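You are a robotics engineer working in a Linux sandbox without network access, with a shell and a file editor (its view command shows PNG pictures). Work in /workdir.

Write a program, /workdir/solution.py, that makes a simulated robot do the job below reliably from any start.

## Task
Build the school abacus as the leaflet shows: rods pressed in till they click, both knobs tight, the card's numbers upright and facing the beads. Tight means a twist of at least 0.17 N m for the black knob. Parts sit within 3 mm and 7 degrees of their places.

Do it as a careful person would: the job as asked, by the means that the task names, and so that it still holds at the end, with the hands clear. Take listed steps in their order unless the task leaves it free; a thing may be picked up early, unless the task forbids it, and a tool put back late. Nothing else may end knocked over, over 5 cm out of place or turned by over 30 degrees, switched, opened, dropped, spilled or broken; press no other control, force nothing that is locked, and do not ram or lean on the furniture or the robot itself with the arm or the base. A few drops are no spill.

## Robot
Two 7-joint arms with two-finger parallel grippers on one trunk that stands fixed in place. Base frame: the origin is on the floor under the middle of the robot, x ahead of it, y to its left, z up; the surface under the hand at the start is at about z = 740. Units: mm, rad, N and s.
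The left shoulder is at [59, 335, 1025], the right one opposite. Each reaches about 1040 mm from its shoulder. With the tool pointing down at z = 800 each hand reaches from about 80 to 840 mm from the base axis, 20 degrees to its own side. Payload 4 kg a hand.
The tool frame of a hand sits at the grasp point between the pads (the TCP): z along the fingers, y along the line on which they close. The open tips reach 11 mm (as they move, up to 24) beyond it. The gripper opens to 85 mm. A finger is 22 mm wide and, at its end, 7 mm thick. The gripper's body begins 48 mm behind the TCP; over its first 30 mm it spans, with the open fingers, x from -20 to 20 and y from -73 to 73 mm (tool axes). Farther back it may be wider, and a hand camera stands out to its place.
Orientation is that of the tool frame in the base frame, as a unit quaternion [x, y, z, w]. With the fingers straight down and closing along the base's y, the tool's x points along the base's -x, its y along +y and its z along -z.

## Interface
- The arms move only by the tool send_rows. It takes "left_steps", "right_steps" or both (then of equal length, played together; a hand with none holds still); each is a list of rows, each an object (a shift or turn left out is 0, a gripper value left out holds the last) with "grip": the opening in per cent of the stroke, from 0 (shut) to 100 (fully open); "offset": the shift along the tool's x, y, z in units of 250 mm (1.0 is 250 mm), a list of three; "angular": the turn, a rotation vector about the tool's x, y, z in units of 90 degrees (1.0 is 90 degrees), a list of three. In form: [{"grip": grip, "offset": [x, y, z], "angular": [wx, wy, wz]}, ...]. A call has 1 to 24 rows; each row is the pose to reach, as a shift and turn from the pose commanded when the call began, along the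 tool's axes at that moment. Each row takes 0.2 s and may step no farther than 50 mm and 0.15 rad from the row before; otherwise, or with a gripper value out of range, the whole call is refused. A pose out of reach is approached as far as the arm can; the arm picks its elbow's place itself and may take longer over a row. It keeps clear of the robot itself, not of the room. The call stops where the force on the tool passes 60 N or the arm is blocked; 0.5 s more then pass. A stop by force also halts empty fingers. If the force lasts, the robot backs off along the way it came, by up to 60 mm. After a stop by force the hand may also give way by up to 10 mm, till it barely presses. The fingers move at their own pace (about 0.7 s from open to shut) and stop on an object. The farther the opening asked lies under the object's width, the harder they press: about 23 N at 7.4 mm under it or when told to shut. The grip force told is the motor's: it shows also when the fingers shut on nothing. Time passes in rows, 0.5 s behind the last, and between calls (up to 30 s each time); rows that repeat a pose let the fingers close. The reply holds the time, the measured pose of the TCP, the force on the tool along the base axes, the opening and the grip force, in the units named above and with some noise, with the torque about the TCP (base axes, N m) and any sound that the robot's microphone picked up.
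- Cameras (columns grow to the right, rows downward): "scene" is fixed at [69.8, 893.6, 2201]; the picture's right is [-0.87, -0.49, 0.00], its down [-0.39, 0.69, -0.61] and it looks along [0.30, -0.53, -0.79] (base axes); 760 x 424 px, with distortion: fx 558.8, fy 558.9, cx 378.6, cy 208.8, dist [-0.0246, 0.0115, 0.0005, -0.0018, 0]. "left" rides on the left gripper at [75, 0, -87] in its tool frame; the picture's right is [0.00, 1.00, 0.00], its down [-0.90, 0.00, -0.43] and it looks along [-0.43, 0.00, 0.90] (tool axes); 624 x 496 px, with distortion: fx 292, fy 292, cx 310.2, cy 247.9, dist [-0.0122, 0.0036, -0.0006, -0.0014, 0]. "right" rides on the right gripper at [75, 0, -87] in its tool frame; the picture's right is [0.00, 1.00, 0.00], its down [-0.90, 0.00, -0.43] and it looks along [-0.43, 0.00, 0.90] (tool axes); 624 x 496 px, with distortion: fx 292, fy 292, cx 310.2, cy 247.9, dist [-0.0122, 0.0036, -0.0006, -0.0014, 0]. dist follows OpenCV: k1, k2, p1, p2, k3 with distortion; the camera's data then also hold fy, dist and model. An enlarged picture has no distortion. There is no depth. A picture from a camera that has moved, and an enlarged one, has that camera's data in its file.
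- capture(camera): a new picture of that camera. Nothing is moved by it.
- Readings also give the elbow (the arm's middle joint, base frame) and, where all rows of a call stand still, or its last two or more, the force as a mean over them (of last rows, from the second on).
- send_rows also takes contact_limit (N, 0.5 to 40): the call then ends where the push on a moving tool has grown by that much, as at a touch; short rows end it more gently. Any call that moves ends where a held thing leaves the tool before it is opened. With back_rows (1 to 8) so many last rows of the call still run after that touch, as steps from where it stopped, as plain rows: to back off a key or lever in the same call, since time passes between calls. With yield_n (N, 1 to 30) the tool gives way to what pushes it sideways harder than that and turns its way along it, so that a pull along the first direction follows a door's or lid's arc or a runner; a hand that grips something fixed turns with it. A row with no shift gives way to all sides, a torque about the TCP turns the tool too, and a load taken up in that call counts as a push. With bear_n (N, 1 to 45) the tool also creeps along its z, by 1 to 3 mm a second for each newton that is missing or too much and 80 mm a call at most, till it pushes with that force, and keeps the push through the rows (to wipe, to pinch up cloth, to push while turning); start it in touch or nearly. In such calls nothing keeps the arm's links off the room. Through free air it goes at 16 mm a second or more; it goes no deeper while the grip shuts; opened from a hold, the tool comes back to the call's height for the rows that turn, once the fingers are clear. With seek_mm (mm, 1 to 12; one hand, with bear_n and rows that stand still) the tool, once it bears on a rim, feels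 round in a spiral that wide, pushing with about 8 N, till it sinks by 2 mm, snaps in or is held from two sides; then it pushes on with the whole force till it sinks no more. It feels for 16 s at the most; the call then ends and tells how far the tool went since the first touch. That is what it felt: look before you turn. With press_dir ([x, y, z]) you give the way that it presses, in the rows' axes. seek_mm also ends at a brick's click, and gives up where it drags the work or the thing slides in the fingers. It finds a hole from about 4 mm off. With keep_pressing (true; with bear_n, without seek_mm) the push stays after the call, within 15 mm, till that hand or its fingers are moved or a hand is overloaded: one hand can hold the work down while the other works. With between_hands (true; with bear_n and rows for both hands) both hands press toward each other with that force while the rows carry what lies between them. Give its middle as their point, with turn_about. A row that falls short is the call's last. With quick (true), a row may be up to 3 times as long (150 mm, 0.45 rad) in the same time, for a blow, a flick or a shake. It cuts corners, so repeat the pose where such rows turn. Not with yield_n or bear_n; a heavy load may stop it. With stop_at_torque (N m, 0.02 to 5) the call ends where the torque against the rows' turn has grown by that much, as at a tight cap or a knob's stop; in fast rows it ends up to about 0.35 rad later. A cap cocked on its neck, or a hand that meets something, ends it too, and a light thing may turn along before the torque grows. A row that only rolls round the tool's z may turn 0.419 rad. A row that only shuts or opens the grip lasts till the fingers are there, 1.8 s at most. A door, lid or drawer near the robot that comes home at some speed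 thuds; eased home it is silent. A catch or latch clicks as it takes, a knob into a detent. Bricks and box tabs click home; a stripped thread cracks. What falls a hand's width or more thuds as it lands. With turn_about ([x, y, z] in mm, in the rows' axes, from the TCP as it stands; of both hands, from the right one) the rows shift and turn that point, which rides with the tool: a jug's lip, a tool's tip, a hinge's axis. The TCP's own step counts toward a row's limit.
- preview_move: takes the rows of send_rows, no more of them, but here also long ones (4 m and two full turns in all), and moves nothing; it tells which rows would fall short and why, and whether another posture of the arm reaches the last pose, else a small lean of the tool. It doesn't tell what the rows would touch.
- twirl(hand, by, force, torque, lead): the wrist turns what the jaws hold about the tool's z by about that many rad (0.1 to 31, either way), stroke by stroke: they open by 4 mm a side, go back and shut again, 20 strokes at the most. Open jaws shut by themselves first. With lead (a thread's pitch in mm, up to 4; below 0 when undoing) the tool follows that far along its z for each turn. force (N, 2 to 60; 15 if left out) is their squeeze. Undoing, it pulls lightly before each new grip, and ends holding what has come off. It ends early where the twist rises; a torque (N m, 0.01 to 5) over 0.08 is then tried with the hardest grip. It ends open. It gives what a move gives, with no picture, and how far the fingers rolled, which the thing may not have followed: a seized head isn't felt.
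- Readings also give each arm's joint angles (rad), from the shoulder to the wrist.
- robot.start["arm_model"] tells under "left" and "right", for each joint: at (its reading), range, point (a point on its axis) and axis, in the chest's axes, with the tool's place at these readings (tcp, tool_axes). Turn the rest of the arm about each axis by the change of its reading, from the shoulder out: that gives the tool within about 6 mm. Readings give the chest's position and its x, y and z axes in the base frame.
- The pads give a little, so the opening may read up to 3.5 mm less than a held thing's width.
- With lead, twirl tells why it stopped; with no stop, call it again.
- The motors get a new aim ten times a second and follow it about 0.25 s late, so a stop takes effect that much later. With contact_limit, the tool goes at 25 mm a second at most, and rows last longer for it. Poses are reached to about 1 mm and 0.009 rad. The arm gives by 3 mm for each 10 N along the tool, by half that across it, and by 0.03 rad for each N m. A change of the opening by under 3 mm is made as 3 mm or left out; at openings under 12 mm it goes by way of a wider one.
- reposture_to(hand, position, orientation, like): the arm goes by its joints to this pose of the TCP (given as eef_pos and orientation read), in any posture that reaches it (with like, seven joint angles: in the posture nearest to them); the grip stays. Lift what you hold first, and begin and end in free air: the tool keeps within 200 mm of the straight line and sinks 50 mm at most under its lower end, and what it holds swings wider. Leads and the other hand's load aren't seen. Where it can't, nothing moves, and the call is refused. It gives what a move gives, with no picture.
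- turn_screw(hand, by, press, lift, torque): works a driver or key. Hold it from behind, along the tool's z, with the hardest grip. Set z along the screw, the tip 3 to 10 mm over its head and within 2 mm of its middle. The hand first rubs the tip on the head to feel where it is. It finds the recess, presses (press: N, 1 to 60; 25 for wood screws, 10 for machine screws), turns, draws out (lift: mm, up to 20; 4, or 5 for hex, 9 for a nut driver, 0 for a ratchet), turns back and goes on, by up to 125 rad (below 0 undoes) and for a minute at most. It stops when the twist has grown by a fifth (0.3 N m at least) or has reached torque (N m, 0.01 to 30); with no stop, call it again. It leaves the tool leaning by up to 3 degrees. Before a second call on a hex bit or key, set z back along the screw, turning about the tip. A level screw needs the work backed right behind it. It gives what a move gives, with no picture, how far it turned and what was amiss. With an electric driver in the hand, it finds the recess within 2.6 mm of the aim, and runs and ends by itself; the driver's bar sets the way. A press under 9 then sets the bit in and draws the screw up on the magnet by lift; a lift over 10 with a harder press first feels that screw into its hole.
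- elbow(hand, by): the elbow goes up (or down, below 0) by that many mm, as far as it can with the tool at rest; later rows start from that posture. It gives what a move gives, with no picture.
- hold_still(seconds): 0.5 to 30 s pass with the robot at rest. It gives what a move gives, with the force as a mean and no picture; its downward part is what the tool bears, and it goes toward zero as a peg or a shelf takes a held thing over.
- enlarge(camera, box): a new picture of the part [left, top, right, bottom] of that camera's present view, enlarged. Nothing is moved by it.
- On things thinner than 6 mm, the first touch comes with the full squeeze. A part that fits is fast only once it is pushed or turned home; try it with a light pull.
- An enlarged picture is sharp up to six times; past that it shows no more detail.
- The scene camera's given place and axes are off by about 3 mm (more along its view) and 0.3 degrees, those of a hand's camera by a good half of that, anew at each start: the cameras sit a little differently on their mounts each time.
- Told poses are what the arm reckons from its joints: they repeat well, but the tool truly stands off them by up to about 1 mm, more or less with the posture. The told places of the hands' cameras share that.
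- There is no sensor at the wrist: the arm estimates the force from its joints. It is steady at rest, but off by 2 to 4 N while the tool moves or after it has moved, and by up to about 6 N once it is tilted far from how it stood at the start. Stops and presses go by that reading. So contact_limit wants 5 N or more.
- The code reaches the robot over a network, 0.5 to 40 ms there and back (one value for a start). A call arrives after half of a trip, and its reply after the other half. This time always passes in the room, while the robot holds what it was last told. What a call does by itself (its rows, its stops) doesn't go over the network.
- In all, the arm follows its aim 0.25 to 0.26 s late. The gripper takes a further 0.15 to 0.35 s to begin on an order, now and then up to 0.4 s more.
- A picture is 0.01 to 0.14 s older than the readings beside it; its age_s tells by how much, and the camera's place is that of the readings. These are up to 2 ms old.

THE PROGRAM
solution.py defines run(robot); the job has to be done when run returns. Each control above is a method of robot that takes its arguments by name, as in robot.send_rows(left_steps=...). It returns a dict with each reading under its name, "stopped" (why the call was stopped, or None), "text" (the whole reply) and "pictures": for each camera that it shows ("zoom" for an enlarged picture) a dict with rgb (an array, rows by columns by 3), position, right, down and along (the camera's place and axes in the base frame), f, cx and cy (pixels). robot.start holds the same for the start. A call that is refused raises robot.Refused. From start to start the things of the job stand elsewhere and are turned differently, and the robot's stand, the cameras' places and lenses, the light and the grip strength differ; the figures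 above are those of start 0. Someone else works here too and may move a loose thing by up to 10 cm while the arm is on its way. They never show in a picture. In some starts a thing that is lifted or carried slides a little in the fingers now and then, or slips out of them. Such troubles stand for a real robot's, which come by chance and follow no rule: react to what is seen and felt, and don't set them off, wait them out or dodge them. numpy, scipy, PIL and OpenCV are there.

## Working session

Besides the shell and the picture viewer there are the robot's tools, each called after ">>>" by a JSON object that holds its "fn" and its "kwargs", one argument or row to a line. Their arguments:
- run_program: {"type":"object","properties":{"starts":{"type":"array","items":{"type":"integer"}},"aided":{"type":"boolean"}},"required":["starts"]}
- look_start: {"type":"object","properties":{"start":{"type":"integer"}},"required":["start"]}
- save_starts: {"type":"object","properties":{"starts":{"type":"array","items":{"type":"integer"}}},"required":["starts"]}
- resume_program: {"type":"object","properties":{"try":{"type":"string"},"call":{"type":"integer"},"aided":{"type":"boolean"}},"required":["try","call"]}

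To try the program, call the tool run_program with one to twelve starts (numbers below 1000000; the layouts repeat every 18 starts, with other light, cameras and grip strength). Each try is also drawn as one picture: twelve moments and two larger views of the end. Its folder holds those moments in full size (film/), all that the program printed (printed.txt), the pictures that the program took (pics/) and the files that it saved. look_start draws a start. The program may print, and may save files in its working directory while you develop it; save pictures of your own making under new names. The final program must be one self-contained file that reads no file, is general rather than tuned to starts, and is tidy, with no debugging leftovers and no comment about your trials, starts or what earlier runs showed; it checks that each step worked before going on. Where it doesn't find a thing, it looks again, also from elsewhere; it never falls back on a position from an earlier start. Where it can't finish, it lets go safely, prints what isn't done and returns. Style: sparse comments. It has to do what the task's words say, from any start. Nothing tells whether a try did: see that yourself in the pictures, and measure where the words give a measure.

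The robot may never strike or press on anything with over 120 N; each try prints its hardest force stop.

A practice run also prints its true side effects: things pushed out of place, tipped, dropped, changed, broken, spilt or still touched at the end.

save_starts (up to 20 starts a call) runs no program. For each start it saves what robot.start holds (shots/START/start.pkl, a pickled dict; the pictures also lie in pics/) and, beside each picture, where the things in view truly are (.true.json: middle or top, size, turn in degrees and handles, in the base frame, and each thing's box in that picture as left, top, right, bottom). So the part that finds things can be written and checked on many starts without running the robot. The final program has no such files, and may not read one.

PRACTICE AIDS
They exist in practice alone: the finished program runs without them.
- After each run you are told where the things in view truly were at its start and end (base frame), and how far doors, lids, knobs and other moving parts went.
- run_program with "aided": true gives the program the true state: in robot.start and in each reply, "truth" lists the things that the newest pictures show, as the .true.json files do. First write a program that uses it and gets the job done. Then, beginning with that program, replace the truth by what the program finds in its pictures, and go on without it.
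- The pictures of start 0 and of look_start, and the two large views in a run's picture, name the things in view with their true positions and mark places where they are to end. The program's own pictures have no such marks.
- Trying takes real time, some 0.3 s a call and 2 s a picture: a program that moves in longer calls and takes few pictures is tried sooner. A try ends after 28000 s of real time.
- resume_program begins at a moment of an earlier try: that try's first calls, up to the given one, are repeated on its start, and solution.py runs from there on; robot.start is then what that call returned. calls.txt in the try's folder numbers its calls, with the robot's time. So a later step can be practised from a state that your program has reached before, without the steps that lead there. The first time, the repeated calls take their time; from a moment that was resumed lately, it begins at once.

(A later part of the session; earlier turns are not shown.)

```bash
cd /workdir && cat src/a_motion.py exp_slip.py trace.py tr.py tl.py
```

```text
import math
from collections import namedtuple
from functools import lru_cache
from itertools import product

import cv2
import numpy as np
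from scipy.optimize import least_squares
from scipy.spatial.transform import Rotation

UP = np.array([0.0, 0.0, 1.0])
DEG = math.pi / 180

# Robot
WRIST_BACK, REACH = 309.5, 712.0
STROKE = 85.0
CLEAR_OF_FINGERS = 0.12

# yaw: the bearing of the camera's side of the tool; lean > 0 tips the fingers toward that side.
Pose = namedtuple("Pose", "p yaw lean")


class Trouble(Exception):
    """A step did not come off."""


def vec(*values):
    return np.array(values, float)


def unit(v):
    return v / np.linalg.norm(v, axis=-1, keepdims=True)


def wrap(angle):
    return (angle + math.pi) % math.tau - math.pi


def heading(yaw):
    return vec(math.cos(yaw), math.sin(yaw), 0)


def circle(count):
    angles = np.arange(count) * math.tau / count
    return np.column_stack([np.cos(angles), np.sin(angles), np.zeros(count)])


def tool_axes(yaw, lean):
    ahead = heading(yaw)
    x = math.cos(lean) * ahead + math.sin(lean) * UP
    z = math.sin(lean) * ahead - math.cos(lean) * UP
    return np.column_stack([x, np.cross(z, x), z])


def shifted(pose, shift):
    return pose._replace(p=pose.p + shift)


def holding(p, yaw, lean, hold):
    """The pose at which the point hold of the tool lies at p."""
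    return Pose(p - tool_axes(yaw, lean) @ hold, yaw, lean)


def between(first, last, step, turn):
    angle = math.hypot(last.yaw - first.yaw, last.lean - first.lean)
    count = max(1, math.ceil(max(np.linalg.norm(last.p - first.p) / step, angle / turn)))
    return [Pose(*(a + (b - a) * k / count for a, b in zip(first, last))) for k in range(count + 1)]


def tip_reach(gap):
    return float(np.interp(gap, [0, 20, 28, 35, 45, 60, 85], [24, 24, 23.6, 22.8, 21.5, 18.6, 11]))


class Arm:
    """One arm; it keeps track of the commanded pose, from which all rows count."""

    def __init__(self, robot, side):
        self.robot, self.side = robot, side
        self.sign = 1 if side == "left" else -1
        chest = np.array(robot.start["chest position"])
        self.shoulder = chest + robot.start["arm_model"][side]["point"][1]
        self.heard = ""
        self.kit = None
        self.read(robot.start)
        self.resync()
        picture = robot.start["pictures"][side]
        self.white = white_of(picture)
        self.eye_turn, self.eye_shift = np.eye(3), np.zeros(3)
        self.lens = View(picture, self.white)
        self.eye_at, self.eye_axes = (self.lens.eye - self.p) @ self.axes, self.lens.axes @ self.axes

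    def read(self, reply):
        self.reply = reply
        self.p = np.array(reply[self.side + "_eef_pos"], float)
        self.axes = Rotation.from_quat(reply[self.side + "_orientation"]).as_matrix()
        self.force = np.array(reply[self.side + "_contact_force"], float)
        self.gap = reply[self.side + "_finger_gap"]
        self.squeeze = reply[self.side + "_grasp_force"]
        self.heard += "".join(s for s in reply["text"].splitlines() if s.startswith("heard"))
        return reply

    def resync(self):
        y, z = self.axes[:, 1], self.axes[:, 2]
        yaw = math.atan2(y[0], -y[1])
        # The last joint tells which way round the wrist is wound.
        wound = self.bearing(self.p) - self.sign * self.reply[self.side + "_joint angles"][6]
        self.aim = Pose(self.p.copy(), wound + wrap(yaw - wound), math.atan2(z @ heading(yaw), -z[2]))
        self.aim_axes = self.axes.copy()
        self.samples = 1

    def bearing(self, p):
        return math.atan2(p[1] - self.shoulder[1], p[0] - self.shoulder[0])

    def strain(self, pose, slack=False):
        """How awkward a pose is for the arm; infinite where it is out of reach."""
        fingers = tool_axes(pose.yaw, pose.lean)[:, 2]
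        bearing = self.bearing(pose.p)
        stretch = np.linalg.norm(pose.p - WRIST_BACK * fingers - self.shoulder)
        inward = -self.sign * (pose.yaw - bearing) / DEG
        outward = fingers @ heading(bearing)
        folded = np.interp(stretch, [450, 600, REACH], [0.75, 0.55, 0.25])
        if not (250 < stretch < REACH + 8 * slack and -125 - 10 * slack < inward < 178 + 15 * slack
                and outward > -folded - 0.08 * slack):
            return math.inf
        return (max(0, stretch - 670) / 30 + max(0, abs(inward - 20) - 90) / 40
                + 3 * max(0, -outward - 0.15) + 4 * max(0, outward - 0.55))

    def effort(self, pose, lift):
        """The strain of working at a pose and of rising from it."""
        return max(self.strain(pose), self.strain(shifted(pose, lift * UP)))

    def pixels(self, points, pose):
        """Where the points would lie in the picture from a pose, and whether they would all show."""
        sights = ((np.atleast_2d(points) - pose.p) @ tool_axes(pose.yaw, pose.lean) - self.eye_at) @ self.eye_axes.T
        flat = sights[:, :2] / np.maximum(sights[:, 2:], 1.0)
        shown = (np.abs(flat[:, 0]) < 0.95) & (flat[:, 1] > -0.75) & (flat[:, 1] < CLEAR_OF_FINGERS)
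        return flat * self.lens.f + self.lens.K[:2, 2], bool(shown.all())

    def look(self, points=None):
        """A picture from the hand, enlarged to the points."""
        if points is None:
            picture = self.robot.capture(camera=self.side)["pictures"][self.side]
        else:
            pixels, _ = self.pixels(points, self.aim)
            size = vec(self.lens.width, self.lens.height)
            low, high = pixels.min(axis=0), pixels.max(axis=0)
            half = size * np.clip(((high - low) / size).max(), 1 / 6, 1) / 2
            middle = np.clip((low + high) / 2, half, size - half)
            box = [int(round(x)) for x in (*(middle - half), *(middle + half))]
            picture = self.robot.enlarge(camera=self.side, box=box)["pictures"]["zoom"]
        return View(picture, self.white, self.eye_turn, self.eye_shift)

    def row(self, pose, gap=None):
        turn = Rotation.from_matrix(self.aim_axes.T @ tool_axes(pose.yaw, pose.lean)).as_rotvec()
        row = {"offset": (self.aim_axes.T @ (pose.p - self.aim.p) / 250).tolist(),
               "angular": (turn / (90 * DEG)).tolist()}
        if gap is not None:
            row["grip"] = float(np.clip(100 * gap / STROKE, 0, 100))
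        return row

    def move(self, *goals, pace=40.0, gap=None, dwell=0, **options):
        """Go through the goals on straight lines; False if the arm was stopped or fell short."""
        path, last = [], self.aim
        for goal in goals:
            path += between(last, goal, pace, 0.125)[1:]
            if goal is not goals[-1]:
                path.append(goal)
            last = goal
        path += [last] * dwell
        while path:
            part, path, begin = path[:24], path[24:], self.aim
            rows = [self.row(pose, gap) for pose in part]
            reply = self.read(self.robot.send_rows(**{self.side + "_steps": rows}, **options))
            if reply["stopped"] or "out of reach" in reply["text"] or "bear_n" in options:
                self.resync()
                return False
            self.aim, self.aim_axes = part[-1], tool_axes(part[-1].yaw, part[-1].lean)
            if np.linalg.norm(self.force) < 5 and np.linalg.norm(self.aim.p - begin.p) > 3:
                self.trim()
        return True

    def trim(self):
        """In free air the measured pose scatters round the commanded one."""
        self.samples = 1 if np.linalg.norm(self.p - self.aim.p) > 2.5 else min(self.samples + 1, 8)
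        turn = Rotation.from_matrix(self.axes @ self.aim_axes.T).as_rotvec()
        self.aim = shifted(self.aim, (self.p - self.aim.p) / self.samples)
        self.aim_axes = Rotation.from_rotvec(turn / self.samples).as_matrix() @ self.aim_axes

    def grip(self, gap):
        rows = [{"grip": float(np.clip(100 * gap / STROKE, 0, 100))}]
        self.read(self.robot.send_rows(**{self.side + "_steps": rows}))

    def rise(self, by, **options):
        return self.move(shifted(self.aim, by * UP), **options)

    def lower(self, z, pace=1.2):
        """Sink gently to the height z or till a touch that repeats; the height reached."""
        for _ in range(5):
            before = self.p[2]
            if self.move(shifted(self.aim, (z - self.aim.p[2]) * UP), pace=pace, contact_limit=6) \
                    or before - self.p[2] < 1.0:
                break
            pace = 1.2
        return self.p[2]


def run(robot):
    J=Job(robot); J.look_for_kit(); arm=J.right; J.calibrate(arm); kit=J.kit
    def truth(name,near):
        for cam in (arm.side,'scene'):
            r=robot.capture(camera=cam); v=View(r['pictures'][cam],arm.white,arm.eye_turn,arm.eye_shift)
            T=[t for t in r['truth'] if name in t['name']]
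            if T and (name!='rod' or len(T)==3 or cam=='scene' or min(np.linalg.norm(near-t['centre']) for t in T)<40): return T
        return []
    def cycle(name,src,depth,gap,width,outline,mid):
        _,g,_,_=J.plan_carry(src,Kit(kit.at(-60,-200,200),kit.yaw),depth,gap,0)
        g=g._replace(arm=arm,pose=holding(src.origin,90*DEG,0.0,g.hold))
        J.travel(arm,shifted(g.pose,40*UP),gap=gap); J.take(g,width,outline,34)
        off=mid-arm.aim.p+34*UP; out=[]
        try:
            for goal in (Pose(kit.at(-60,-60,220),90*DEG,0.0),shifted(g.pose,70*UP)):
                J.carry(goal); T=truth(name,arm.p+off)
                t=min(T,key=lambda t:np.linalg.norm(arm.p+off-t['centre'])) if T else None
                out.append(t and (np.round(t['centre']-arm.p-off).astype(int).tolist(),t['tilt']))
                if t and np.linalg.norm(t['centre']-arm.p-off)>4: _w('SLID',name,out)
        except Trouble:
            robot.hold_still(seconds=2); T=truth(name,np.zeros(3))
            _w('DROP',name,out,_loc(arm.p),[(_loc(t['centre']),t['tilt'],t['yaw']) for t in T])
            J.held=None; arm.grip(40)
            for t in T:
                if t['tilt']>20 or name!='rod':
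                    poses=[]; p=np.array(t['centre'])
                    if p[2]>700:
                        for k in range(2): J.look_at(arm,p+55*circle(8),unlike=poses); poses.append(arm.aim)
            return False
        _w('OK',name,out)
        s=-out[-1][0][2] if out[-1] else 0
        J.held=(J.held[0]._replace(pose=shifted(J.held[0].pose,max(s-1,0)*UP)),J.held[1]); J.let_go(); arm.rise(40)
        return True
    H=Kit(kit.at(HOLDER),kit.yaw); holes=list(HOLDER_HOLES[1:])
    def rod(k):
        if not holes: return
        h=holes[k%len(holes)]
        if not cycle('rod',Kit(H.at(0.7,h,52),H.yaw),8,24,6,H.at(box_points((-4,4),(h-4,h+4),(-56,66),8)),H.at(0.7,h,20)): holes.remove(h)
    alive={'card':True,'rail':True}
    def card():
        if not alive['card']: return
        c=Kit(kit.at(92,-270,90.7),kit.yaw); J.card='at rest'
        take=J.take
        def tk(*a): take(*a); J.card='in hand'
        J.take=tk
        try: alive['card']=cycle('card',Kit(c.at(-2.5,0,-10),c.yaw),12,26,3,c.at(box_points((-5,0),(-95,95),(-132.7,12.3),8)),kit.at(89.5,-270,40.5))
        finally: J.take=take; J.card='at rest'
    def rail():
        if not alive['rail']: return
        r=Kit(kit.at(RAIL_REST),kit.yaw)
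        alive['rail']=cycle('rail',Kit(r.at(0,0,-5),r.yaw),17,40,22,r.at(box_points((-11,11),(-132,132),(-20,0),8)),r.at(0,0,-5))
    for k in range(3):
        for f in (lambda:rod(2*k),card,rail,lambda:rod(2*k+1)):
            try: f()
            except Trouble as e: _w('TROUBLE',e); J.held=None; arm.grip(40); arm.rise(40)


# ---- dev tracer
import time as _t, pickle as _pk
_T=open('trace.txt','w'); _LOG=[]; _S=dict(n=0,t=0,pic=None,truth=None,job=None,depth=0)
def _w(*a): print('%4d %5.0f'%(_S['n'],_S['t']),' '*_S['depth'],*a,file=_T,flush=True)
def _loc(p):
    k=_S['job'].kit
    return '(%.1f %.1f %.1f)'%tuple(k.local(np.array(p,float)) if k else p)
def _f(x):
    if isinstance(x,Thing): return '%s%s%s'%(x.kind,_loc(x.p),'' if x.axis is None else ' t%.0f/%.0f'%(math.acos(np.clip(x.axis[2],-1,1))/DEG,math.atan2(x.axis[1],x.axis[0])/DEG))
    if isinstance(x,Pose): return '%s y%.0f l%.0f'%(_loc(x.p),x.yaw/DEG,x.lean/DEG)
    if isinstance(x,Kit): return 'K%s %.2f'%(_loc(x.origin),x.yaw/DEG)
    if isinstance(x,Arm): return x.side[0]
    if isinstance(x,Grasp): return 'G[%s c%.1f %s hold%s gap%s]'%(x.arm.side[0],x.cost,_f(x.pose),np.round(x.hold,1),x.gap)
    if isinstance(x,Plan): return 'P[c%.1f %s above %s sink %s]'%(x.cost,_f(x.grasp),_f(x.above),x.sink and round(x.sink))
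    if isinstance(x,(float,np.floating)): return '%.2f'%x
    if isinstance(x,(str,int)) or x is None: return str(x)
    if isinstance(x,tuple): return ' '.join(map(_f,x))
    if isinstance(x,View): return 'pic%s'%x.no
    return '.'
class _Robot:
    def __init__(s,r): s._r=r; s.start=r.start; s.Refused=r.Refused
    def __getattr__(s,name):
        def call(**k):
            _S['n']+=1
            try: r=getattr(s._r,name)(**k)
            except s.Refused as e: _w('REFUSED',name,e); raise
            _S['t']=r.get('time_s',_S['t'])
            extra=[l for l in r['text'].split('\n') if l and not l.startswith(('left_','right_','chest','time_s'))]
            if r.get('pictures'):
                _S['truth']=r.get('truth')
            elif extra and not (len(extra)==1 and 'changed by as much as was asked' in extra[0]): _w('  !',name,' | '.join(extra)[:420])
            return r
        return call
_vi=View.__init__
def _view(s,picture,white,*a):
    _vi(s,picture,white,*a); s.no=_S['n']; s.truth=_S['truth']
    _LOG.append(dict(no=s.no,white=white,eye=a,kit=_S['job'] and _S['job'].kit and tuple(_S['job'].kit),truth=s.truth,
        picture=dict(picture,rgb=cv2.imencode('.jpg',picture['rgb'],[1,97,cv2.IMWRITE_JPEG_SAMPLING_FACTOR,cv2.IMWRITE_JPEG_SAMPLING_FACTOR_444])[1]),
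        arms=_S['job'] and {a.side:(a.p,a.axes,a.gap) for a in _S['job'].arms},notes=[]))
View.__init__=_view
def _note(view,*a):
    for e in _LOG[::-1]:
        if e['no']==view.no: e['notes'].append(a); return
def _plain(x): return [_plain(y) for y in x] if isinstance(x,(tuple,list)) else x if isinstance(x,(np.ndarray,str,float,int,type(None))) else None
def _wrapf(name):
    f=globals()[name]
    def g(*a,**k):
        r=f(*a,**k); views=[v for x in a for v in (x if isinstance(x,list) else [x]) if isinstance(v,View)]
        for v in views: _note(v,name,_plain(a),_plain(r))
        ex=''
        t=r[0] if isinstance(r,tuple) and isinstance(r[0],Thing) else r
        if name=='track': ex='d=%s'%np.round(t.p-a[1].p,1)
        if isinstance(t,Thing) and views[-1].truth:
            T=[x for x in views[-1].truth if t.kind in x['name']]
            if T: x=min(T,key=lambda x:np.linalg.norm(t.p-x['centre'])); ex+=' err=%s t%s'%(np.round(t.p-x['centre'],1),x['tilt'])
        _w(name,'pic%d'%views[0].no,'->',_f(r),ex); return r
    globals()[name]=g
def _wrapm(cls,name,post=None,pre=True):
    f=getattr(cls,name)
    def g(s,*a,**k):
        if pre: _w(name,*map(_f,a))
        _S['depth']+=pre
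        try: r=f(s,*a,**k)
        except Exception as e: _w('XX',name,repr(e)); raise
        finally: _S['depth']-=pre
        if post: _w(name,'=',post(s,r,*a))
        return r
    setattr(cls,name,g)
for _n in ('fit_thing','track','find_holder','find_rail','find_card'): _wrapf(_n)
for _n in ('attempt','take','carry','let_go','survey'): _wrapm(Job,_n)
_wrapm(Job,'feel_in',lambda s,r,arm,*a:_loc(arm.p))
_wrapm(Job,'orient',lambda s,r,arm,*a:'%s pic%d %s %.2f'%(arm.side,r.no,s.kit.origin.round(2),s.kit.yaw/DEG),False)
_wrapm(Job,'calibrate',lambda s,r,arm:'%s %s %s %.2f'%(arm.side,arm.eye_shift.round(1),s.kit.origin.round(2),s.kit.yaw/DEG),False)
_wrapm(Job,'set_up',lambda s,r:' '.join(map(_f,s.loose)),False)
_wrapm(Job,'plan_relay',lambda s,r,*a:_f(r),False)
_wrapm(Arm,'lower',lambda s,r,z,*a:'%s z%.1f (asked %.1f) F%s gap%.1f'%(_loc(s.p),r,z,s.force,s.gap),False)
_wrapm(Arm,'grip',lambda s,r,g:'%s -> %.1f sq%.0f at %s F%s'%(g,s.gap,s.squeeze,_loc(s.p),s.force),False)
_ji=Job.__init__
def _job(s,robot): _ji(s,robot); _S['job']=s
Job.__init__=_job
_run=run
def run(robot):
    t0=_t.time()
    try: _run(_Robot(robot))
    finally:
        _pk.dump(_LOG,open('log.pkl','wb')); print('real',round(_t.time()-t0),'sim',_S['t'],'calls',_S['n'])
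import sys,re
d=sys.argv[1]; a=int(sys.argv[2]) if len(sys.argv)>2 else 0; b=int(sys.argv[3]) if len(sys.argv)>3 else 99999
pat=sys.argv[4] if len(sys.argv)>4 else '.'
import glob
f=sorted(glob.glob(f'runs/*{d}*/trace.txt'))[-1]
for l in open(f):
    if not re.match(r'\s*\d+ ',l): continue
    n=int(l.split()[0])
    l=re.sub(r"(left|right) joints allow a turn about the tool's z of: \[.*?\]( \| )?",'',l.rstrip())
    l=re.sub(r"stopped in row \d+ \(\w+ hand\): the force on the tool changed by as much.*",'',l)
    if re.search(r'! send_rows\s*$',l) or not a<=n<=b or not re.search(pat,l): continue
    print(re.sub(r' +',' ',l)[:330])
from devlib import *
def tlog(d):
    f=sorted(glob.glob(f'runs/*{d}*/log.pkl'))[-1]; L=pickle.load(open(f,'rb')); out={}
    for e in L:
        e['picture']['rgb']=cv2.imdecode(e['picture']['rgb'],1)
        e['view']=View(e['picture'],e['white'],*e['eye']); e['kit']=e['kit'] and Kit(*e['kit']); out[e['no']]=e
    return out
def show(d,nos,cols=4,scale=0.6,name='tmp/a.png'):
    L=tlog(d); ims=[]
    for n in nos:
        im=gam(L[n]['view']); cv2.putText(im,str(n),(5,25),0,0.9,(255,0,255),2); ims.append(im)
    montage(name,ims,cols,scale)
if __name__=='__main__': show(sys.argv[1],eval(sys.argv[2]),*map(eval,sys.argv[3:]))
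```

```bash
cd /workdir && cat src/b_vision.py src/b_vision2.py src/b_vision3.py
```

```text
# The kit, in its own frame: origin in the middle of the row of holes on the base's top,
# u toward the card's slot, v toward the red rod, w up.
BASE_TOP = 774.0
TRAY_W, TABLE_W = -22.0, -34.0
COLUMNS = {"red": 72.0, "yellow": 24.0, "green": -24.0, "blue": -72.0}
BEADS = {"red": 3, "yellow": 2, "green": 4, "blue": 2}
TRAY = (-132, 148), (-380, 380)
POSTS, POST_W, STUD_W, ROD_W = (-118.0, 118.0), 71.0, 91.0, 78.0
HOLDER, HOLDER_HOLES = (-86.2, -270.4, 4.0), (-70.0, -23.33, 23.33, 70.0)
RAIL_REST, RAIL_HOLES = (-92.0, 0.0, -4.0), (-118.0, -72.0, -24.0, 24.0, 72.0, 118.0)
SLOT_U, SLOT_W = 35.5, -14.0
CARD_REST, CARD_PITCH = (91.0, -270.0, TRAY_W), 47.5
PEGS = [(u, v) for u in (-95, -25, 45, 115) for v in (205, 268, 331)] + [(-13, -228), (-13, -306)]
LABEL_U, LABEL_W, LABEL_AREA = -22.85, 0.4, 310.0
TINT = {"red": 0.1, "yellow": 0.14, "green": 0.08, "blue": 0.08}
HUE_LEVEL = {"red": 0.46, "yellow": 0.56, "green": 0.2, "blue": 0.2}


# A round part: radius and height of its corners and their rounding; radius and height of a ring on its face.
Shape = namedtuple("Shape", "corners rounding ring width")
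KNOB = Shape(((12.3, 5.2), (9.0, 9.0)), 0.0, (9.0, 8.7), 25.0)
BEAD = Shape(((9.3, 2.5),), 4.5, (5.3, 6.9), 28.0)
LEVEL = math.cos(13 * DEG)

# axis: the way that its top faces; None until it has been seen from close by.
Thing = namedtuple("Thing", "kind p axis")


class Kit(namedtuple("Kit", "origin yaw")):
    @property
    def axes(self):
        return np.column_stack([heading(self.yaw), heading(self.yaw + 90 * DEG), UP])

    def at(self, *local):
        return self.origin + np.array(local[0] if len(local) == 1 else local, float) @ self.axes.T

    def local(self, p):
        return (p - self.origin) @ self.axes


class View:
    """A picture with its camera's geometry; white is the colour that the table has in this camera."""

    def __init__(self, picture, white, turn=np.eye(3), shift=np.zeros(3)):
        self.picture = picture
        told = np.array([picture["right"], picture["down"], picture["along"]], float)
        self.told = Rotation.from_matrix(told).as_matrix()
        self.axes = turn @ self.told
        self.eye = np.array(picture["position"]) + shift @ self.told
        self.f = picture["f"]
        self.K = np.array([[self.f, 0, picture["cx"]], [0, picture.get("fy", self.f), picture["cy"]], [0, 0, 1]])
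        self.dist = np.array(picture.get("dist", np.zeros(5)), float)
        self.rgb = cv2.GaussianBlur((picture["rgb"] / white).astype(np.float32), (0, 0), 0.8)
        self.grey = self.rgb.mean(axis=2)
        self.height, self.width = self.grey.shape

    def project(self, points):
        points = np.asarray(points, float)
        c = (points - self.eye) @ self.axes.T
        x, y = np.moveaxis(c[..., :2] / np.maximum(c[..., 2:], 1.0), -1, 0)
        k1, k2, p1, p2, k3 = self.dist
        r2 = np.minimum(x * x + y * y, 3.0)
        scale = 1 + r2 * (k1 + r2 * (k2 + r2 * k3))
        x, y = (x * scale + 2 * p1 * x * y + p2 * (r2 + 2 * x * x),
                y * scale + p1 * (r2 + 2 * y * y) + 2 * p2 * x * y)
        return np.stack([self.K[0, 0] * x + self.K[0, 2], self.K[1, 1] * y + self.K[1, 2]], axis=-1)

    def sights(self, pixels):
        flat = cv2.undistortPoints(np.asarray(pixels, float).reshape(-1, 1, 2), self.K, self.dist)[:, 0]
        return unit(np.column_stack([flat, np.ones(len(flat))])).reshape(np.shape(pixels)[:-1] + (3,))

    def rays(self, pixels):
        return self.sights(pixels) @ self.axes

    def on_level(self, pixels, z):
        rays = self.rays(pixels)
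        return self.eye + rays * (z - self.eye[2]) / np.minimum(rays[..., 2:], -0.02)

    def shows(self, points, margin=2):
        x, y = np.moveaxis(self.project(points), -1, 0)
        return (x > margin) & (x < self.width - 1 - margin) & (y > margin) & (y < self.height - 1 - margin)

    def sample(self, image, points):
        pixels = self.project(points).astype(np.float32)
        rows = pixels.reshape(-1, pixels.shape[-2], 2)
        values = cv2.remap(image, rows[..., 0], rows[..., 1], cv2.INTER_LINEAR, borderMode=cv2.BORDER_REPLICATE)
        return values.reshape(pixels.shape[:-1] + image.shape[2:])

    def hue(self, colour):
        """Positive where the picture has one of the kit's four colours."""
        r, g, b = np.moveaxis(self.rgb, 2, 0)
        if colour == "red":
            share = (r - np.maximum(g, b)) / (r + 0.04)
        elif colour == "yellow":
            share = np.minimum((np.minimum(r, g) - b) / (g + 0.04), 0.56 + 2 * (g - 0.62 * r) / (r + 0.04))
            share = np.minimum(share, 0.56 + 2 * (r - 0.9 * g) / (g + 0.04))
        elif colour == "green":
            share = (g - np.maximum(r, b)) / (g + 0.06)
        else:
            share = (b - np.maximum(r, g)) / (b + 0.06)
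        return share - HUE_LEVEL[colour]


def white_of(picture):
    """The colour of the table: the brighter part of what lies in front of the hand."""
    rgb = cv2.blur(picture["rgb"], (5, 5))[:285:3, ::3].reshape(-1, 3).astype(float) + 1
    cast = np.median(rgb / rgb.mean(axis=1, keepdims=True), axis=0)
    level = (rgb / cast).min(axis=1)
    bright = level > np.percentile(level, 85)
    return np.median(rgb[bright], axis=0)


def disc(radius):
    return cv2.getStructuringElement(cv2.MORPH_ELLIPSE, (2 * radius + 1,) * 2)


def blobs(mask, least=12):
    contours, _ = cv2.findContours(mask.astype(np.uint8), cv2.RETR_EXTERNAL, cv2.CHAIN_APPROX_NONE)
    return [c[:, 0].astype(float) for c in contours if cv2.contourArea(c) >= least]


def patches(view, colour, z):
    """Middle, area and convexity of each patch of that colour, as if it lay on the level z."""
    found = []
    for contour in blobs(view.hue(colour) > 0):
        if contour.min() < 1 or (contour.max(axis=0) > vec(view.width, view.height) - 2).any():
            continue
        middle = contour.mean(axis=0)
        outline = view.on_level(contour + 0.5 * unit(contour - middle + 1e-6), z)[:, :2].astype(np.float32)
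        m = cv2.moments(outline)
        if m["m00"] > 1:
            hull = cv2.contourArea(cv2.convexHull(outline))
            found.append((vec(m["m10"] / m["m00"], m["m01"] / m["m00"], z), m["m00"], m["m00"] / hull))
    return found


def find_kit(view):
    """The kit's rough place, from the four colour labels on the base."""
    seen = {c: [p for p, area, _ in patches(view, c, BASE_TOP) if 0.4 < area / LABEL_AREA < 1.5] for c in COLUMNS}
    best, best_error = None, 12.0
    for first, last in (("red", "blue"), ("red", "green"), ("yellow", "blue")):
        for a in seen[first]:
            for b in seen[last]:
                yaw = math.atan2(b[0] - a[0], a[1] - b[1])
                kit = Kit(np.zeros(3), yaw)
                kit = Kit((a + b) / 2 - kit.at(LABEL_U, (COLUMNS[first] + COLUMNS[last]) / 2, 0), yaw)
                error = sum(min([8.0] + [np.linalg.norm(p - kit.at(LABEL_U, v, 0)) for p in seen[c]])
                            for c, v in COLUMNS.items())
                if error < best_error and abs(yaw) < 60 * DEG:
                    best, best_error = kit, error
    return best


def spot_things(view, kit):
    """Kind and rough middle of each bead and knob in a wide picture."""
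    grid = kit.at(np.stack(np.meshgrid(np.arange(-240, 260, 2), np.arange(-640, 640, 2), [TRAY_W + 2],
                                       indexing="ij"), axis=-1)[:, :, 0])
    sights = (grid - view.eye) @ view.axes.T
    shown = view.shows(grid) & (sights[..., 1] < CLEAR_OF_FINGERS * sights[..., 2])
    u, v, _ = np.moveaxis(kit.local(grid), -1, 0)
    shown &= (np.abs(u - 8) > 45) | (np.abs(v) > 138)
    bright = np.where(shown, view.sample(view.rgb.max(axis=2), grid), 0).astype(np.float32)
    near, far = (cv2.morphologyEx(bright, cv2.MORPH_CLOSE, disc(radius)) for radius in (3, 11))
    masks = {colour: view.sample(view.hue(colour), grid) > 0 for colour in COLUMNS}
    masks["knob"] = (near < 0.58 * far) & (near < 0.5) & (view.sample(np.ptp(view.rgb, axis=2), grid) < 0.06)
    whole = cv2.erode(shown.astype(np.uint8), disc(6))
    found = []
    for kind, mask in masks.items():
        mask = cv2.morphologyEx((mask & shown).astype(np.uint8), cv2.MORPH_CLOSE, disc(3))
        depth = 2 * cv2.distanceTransform(mask, cv2.DIST_L2, 5)
        smooth = cv2.GaussianBlur(depth, (0, 0), 1.5)
        while smooth.max() > 5:
            cell = np.unravel_index(smooth.argmax(), smooth.shape)
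            if depth[cell] < 21 and whole[cell]:
                found.append(Thing(kind, grid[cell], None))
            cv2.circle(smooth, (int(cell[1]), int(cell[0])), 10, 0, -1)
    return found


def shape_of(kind):
    return KNOB if kind == "knob" else BEAD


def alike(thing, other, within):
    return thing.kind == other.kind and np.linalg.norm((thing.p - other.p)[:2]) < within


def extent(kind, along):
    """How far a part reaches from its middle in a direction; along is that direction's share along its axis."""
    shape, along = shape_of(kind), np.minimum(np.abs(along), 1.0)
    return np.max([r * np.sqrt(1 - along ** 2) + h * along for r, h in shape.corners], axis=0) + shape.rounding


def square_to(direction):
    return np.linalg.svd(direction[None])[2][1:]


def nearest_blob(view, kind, near):
    """Where the line of sight to the part that shows nearest to a point meets that point's level."""
    plane = square_to(near - view.eye)
    steps = np.arange(-40, 40, 0.5)
    grid = near + steps[:, None, None] * plane[0] + steps[:, None] * plane[1]
    if kind == "knob":
        grey = view.sample(view.grey, grid)
        mask = (grey < 0.6 * np.percentile(grey, 60)) & (view.sample(np.ptp(view.rgb, axis=2), grid) < 0.09)
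    else:
        mask = view.sample(view.hue(kind), grid) > 0
    cover = cv2.filter2D((mask & view.shows(grid)).astype(np.float32), -1, disc(26) / disc(26).sum())
    cell = np.unravel_index((cover - np.linalg.norm(grid - near, axis=2) / 120).argmax(), cover.shape)
    return view.on_level(view.project(grid[cell]), near[2]) if cover[cell] > 0.3 else None


def edge_images(view, kind):
    """One image that rises across the part's outline, and one that shows the ring on its face."""
    shade = np.log(view.grey + 0.15)
    if kind == "knob":
        return shade, shade
    # A bead's glossy rim mirrors the table and keeps only a faint tint.
    tint = cv2.blur(view.hue(kind), (3, 3)) + HUE_LEVEL[kind]
    return -0.5 * np.clip(tint / (2 * TINT[kind]), 0, 1), shade


def match(view, images, kind, p, axis, blur):
    """For each guess of a part's middle and axis: how well its outline and its ring lie on edges."""
    shape = shape_of(kind)
    plane = square_to(p.mean(axis=0) - view.eye)
    normal = circle(32)[:, :2] @ plane
    along = axis @ normal.T
    across = unit(normal - along[..., None] * axis[:, None] + 1e-9)
    corners = np.array(shape.corners)
    corner = corners[(np.stack([np.sqrt(np.abs(1 - along ** 2)), np.abs(along)], axis=-1) @ corners.T).argmax(axis=-1)]
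    rim = (p[:, None] + corner[..., :1] * across + shape.rounding * normal
           + corner[..., 1:] * np.sign(along)[..., None] * axis[:, None])
    rise = view.sample(images[0], rim + blur * normal) - view.sample(images[0], rim - blur * normal)
    radius, height = shape.ring
    face = p + height * np.sign((axis * (view.eye - p)).sum(axis=1, keepdims=True)) * axis
    first = unit(np.cross(axis, plane[0] + 0.01 * plane[1]))
    spokes = circle(24)[:, :2] @ np.stack([first, np.cross(axis, first)], axis=1)
    outer, inner = (view.sample(images[1], face[:, None] + (radius + way) * spokes) for way in (blur, -blur))
    ring = np.minimum(np.abs(outer - inner), 0.25).mean(axis=1)
    return np.clip(rise, -0.2, 0.5).mean(axis=1) + (1.0 if kind == "knob" else 0.6) * ring


def bore_shade(view, p, axis):
    """How dark a knob's face is in the middle against the ring round it; 1 if the face is turned away."""
    if axis @ unit(view.eye - p) < 0.3:
        return 1.0
    plane = square_to(axis)
    face = p + 9 * axis + np.concatenate([[[0, 0]], 1.2 * circle(6)[:, :2]])[:, None] @ plane
    middle = view.sample(view.grey, face + 1.2 * circle(12)[:, :2] @ plane).mean(axis=1)
    ring = np.median(view.sample(view.grey, face + 6 * circle(24)[:, :2] @ plane), axis=1)
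    return float(((middle + 0.01) / (ring + 0.01)).min())


def fit_thing(kind, views, near, kit):
    """A bead or knob at rest near a point, from views of several sides; None unless its shape fits."""
    middles = [nearest_blob(view, kind, near) for view in views]
    if any(middle is None for middle in middles):
        return None
    begin = np.mean(middles, axis=0)
    u, v, _ = kit.local(begin)
    outside = max(TRAY[0][0] - u, u - TRAY[0][1], abs(v) - TRAY[1][1])
    floors = [kit.origin[2] + w for w, likely in ((TRAY_W, outside < 6), (TABLE_W, outside > -6)) if likely]
    images = [edge_images(view, kind) for view in views]
    rng, fits = np.random.default_rng(0), []
    for floor, axis in product(floors, [UP, UP, *unit(circle(6) + UP), *circle(8)[:4]]):
        best, spread = np.tile(np.concatenate([begin[:2], [0], axis]), (15, 1)), vec(2.5, 2.5, 0.6, 0.25, 0.25, 0.25)
        for blur in (2.0, 1.5, 1.1, 0.8, 0.6, 0.5, 0.5, 0.5):
            x = np.concatenate([best, best.repeat(9, axis=0) + spread * rng.standard_normal((135, 6))])
            axes = unit(x[:, 3:])
            p = np.column_stack([x[:, :2], floor + extent(kind, axes[:, 2]) + x[:, 2]])
            score = np.mean([match(*seen, kind, p, axes, blur) for seen in zip(views, images)], axis=0)
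            order = np.argsort(0.008 * x[:, 2] ** 2 - score)
            best, spread = x[order[:15]], 0.7 * spread
        fits.append((score[order[0]] - 0.008 * best[0, 2] ** 2, p[order[0]], axes[order[0]], floor))
    score, p, axis, floor = max(fits, key=lambda fit: fit[0] + 0.02 * (abs(fit[2][2]) > LEVEL))
    if score < 0.2:
        return None
    axis = axis * np.sign(axis[2])
    if kind == "knob":
        above, below = (min(bore_shade(view, p, way) for view in views) for way in (axis, -axis))
        axis = -axis if above < min(below, 0.55) else axis
    if abs(axis[2]) > LEVEL:
        p, axis = vec(p[0], p[1], floor + extent(kind, 1.0)), UP * np.sign(axis[2])
    return Thing(kind, p, axis)


def ring_marks(radius, count=24):
    """Points of a level outline about the origin, and their outward normals."""
    return radius * circle(count), circle(count)


def box_marks(deep, wide, count=8):
    shares = np.linspace(-0.75, 0.75, count)
    points = [(side * deep / 2, s * wide / 2, 0) for side in (-1, 1) for s in shares]
    points += [(s * deep / 2, side * wide / 2, 0) for side in (-1, 1) for s in shares]
    return np.array(points), np.repeat([(-1.0, 0, 0), (1, 0, 0), (0, -1, 0), (0, 1, 0)], count, axis=0)


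def settle(view, image, place, marks, span):
    """Shift a level outline by up to span till the image rises most across it; its middle and the median rise."""
    points, normals = (part @ place.axes.T for part in marks)
    middle, step = place.origin, max(span / 6, 0.3)
    grid = np.array([(a, b, 0) for a in range(-6, 7) for b in range(-6, 7)], float)
    while step > 0.03:
        guesses = middle + step * grid
        reach = max(0.45, step) * normals
        rise = (view.sample(image, guesses[:, None] + points + reach)
                - view.sample(image, guesses[:, None] + points - reach))
        best = np.tanh(2 * rise).mean(axis=1).argmax()
        middle, step = guesses[best], step / 3
    whole = view.shows(middle + points, 3).all()
    return middle, float(np.percentile(rise[best], 25)) if whole else 0.0


def row_place(found, yaw):
    """The frame in which points that were found lie at their places along its v; yaw is kept if one is alone."""
    along, points = (np.array(part) for part in zip(*found))
    if len(found) > 1:
        way = (along - along.mean()) @ (points - points.mean(axis=0))
        yaw = math.atan2(-way[0], way[1])
    return Kit(points.mean(axis=0) - along.mean() * heading(yaw + 90 * DEG), yaw)


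def find_labels(view, kit, span=5.0):
    """The place along the base and the middle of each label that shows whole."""
    found = []
    for colour, v in COLUMNS.items():
        image = -np.clip(view.hue(colour), -0.25, 0.25)
        middle, quality = settle(view, image, Kit(kit.at(LABEL_U, v, LABEL_W), kit.yaw), box_marks(12, 26), span)
        if quality > 0.12:
            found.append((v, middle))
    return found


def fit_eye(views, kit):
    """How the camera truly sits on its mount, from views of the labels from several sides."""
    sights = [[(vec(LABEL_U, v, LABEL_W), unit(view.axes @ (p - view.eye))) for v, p in find_labels(view, kit)]
              for view in views]
    if sum(len(s) >= 2 for s in sights) < 3:
        return None

    def misfit(x):
        turn = Rotation.from_rotvec(x[:3]).as_matrix()
        place = Kit(vec(x[6], x[7], BASE_TOP + x[8]), x[9])
        errors = [x[:3] / (0.15 * DEG), x[3:6] / (1.5, 1.5, 2.5), x[8:9] / 0.6, x[10:] / 0.2]
        for k, view in enumerate(views):
            eye = view.picture["position"] + x[3:6] @ view.told + x[10 + 3 * k:13 + 3 * k]
            errors += [np.cross(turn @ view.told @ (place.at(label) - eye), sight) / 0.08 for label, sight in sights[k]]
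        return np.concatenate(errors)

    guess = np.concatenate([np.zeros(6), kit.origin[:2], [0, kit.yaw], np.zeros(3 * len(views))])
    x = least_squares(misfit, guess, loss="soft_l1", f_scale=2.0, x_scale="jac").x
    return Rotation.from_rotvec(x[:3]).as_matrix(), x[3:6], Kit(vec(x[6], x[7], BASE_TOP + x[8]), x[9])


def find_card(view, near):
    """The middle and the turn of the row of number fields on the card, which is about at near."""
    places, rays = (1.5 - np.arange(4)) * CARD_PITCH, []
    v, w = np.meshgrid(np.arange(-36, 36, 0.25), np.arange(-40, 40, 0.25))
    for colour, place in zip(COLUMNS, places):
        grid = near.at(np.stack([0 * v, v + place, w], axis=-1))
        mask = (view.sample(view.hue(colour), grid) > 0) & view.shows(grid)
        mask = cv2.morphologyEx(mask.astype(np.uint8), cv2.MORPH_CLOSE, disc(8))
        hulls = [cv2.convexHull(c.astype(np.float32)) for c in blobs(mask, 4000)]
        fields = [cv2.moments(h) for h in hulls if 34 * 4 < np.ptp(h[:, 0, 0]) < 52 * 4]
        if not fields:
            return None
        m = max(fields, key=lambda m: m["m01"] / m["m00"])
        rays.append(unit(near.at(0, place - 36 + m["m10"] / m["m00"] / 4, m["m01"] / m["m00"] / 4 - 40) - view.eye))

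    def misfit(x):
        return np.cross(Kit(x[:3], x[3]).at(np.outer(places, (0, 1, 0))) - view.eye, rays).ravel()

    fit = least_squares(misfit, [*near.origin, near.yaw])
    return Kit(fit.x[:3], fit.x[3]) if np.abs(fit.fun).max() < 1.5 else None


def track(view, thing, ways, span, pivot=None):
    """Shift a part along the ways, and turn it about the pivot, till it fits the picture; the part and its score."""
    images, rng, count = edge_images(view, thing.kind), np.random.default_rng(0), len(ways)
    best, spread = np.zeros((15, count + 1)), vec(*span, 0.0 if pivot is None else 0.2)
    for blur in (2.0, 1.5, 1.1, 0.8, 0.6, 0.5, 0.5, 0.5):
        x = np.concatenate([best, best.repeat(19, axis=0) + spread * rng.standard_normal((285, count + 1))])
        p = thing.p + x[:, :count] @ np.array(ways)
        axes = Rotation.from_rotvec(x[:, count:] * (UP if pivot is None else pivot)).apply(thing.axis)
        score = match(view, images, thing.kind, p, axes, blur)
        order = np.argsort(-score)
        best, spread = x[order[:15]], 0.6 * spread
    return Thing(thing.kind, p[order[0]], axes[order[0]]), float(score[order[0]])


def find_holder(view, kit):
    r, _, b = np.moveaxis(view.rgb, 2, 0)
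    bare = -2 * np.clip((r - b) / (r + 0.1), 0, 0.3)
    middle, quality = settle(view, bare, Kit(kit.at(HOLDER), kit.yaw), box_marks(31, 170, 14), 6.0)
    return Kit(middle, kit.yaw) if quality > 0.15 else None


def find_rail(view, near):
    """The middle of the rail's top and its turn, from its holes."""
    shade = np.log(view.grey + 0.15)
    holes = [(v, *settle(view, shade, Kit(near.at(0, v, 0), near.yaw), ring_marks(4.1), 6.0)) for v in RAIL_HOLES]
    found = [(v, p) for v, p, quality in holes if quality > 0.2]
    return row_place(found, near.yaw) if len(found) >= 4 else None
```

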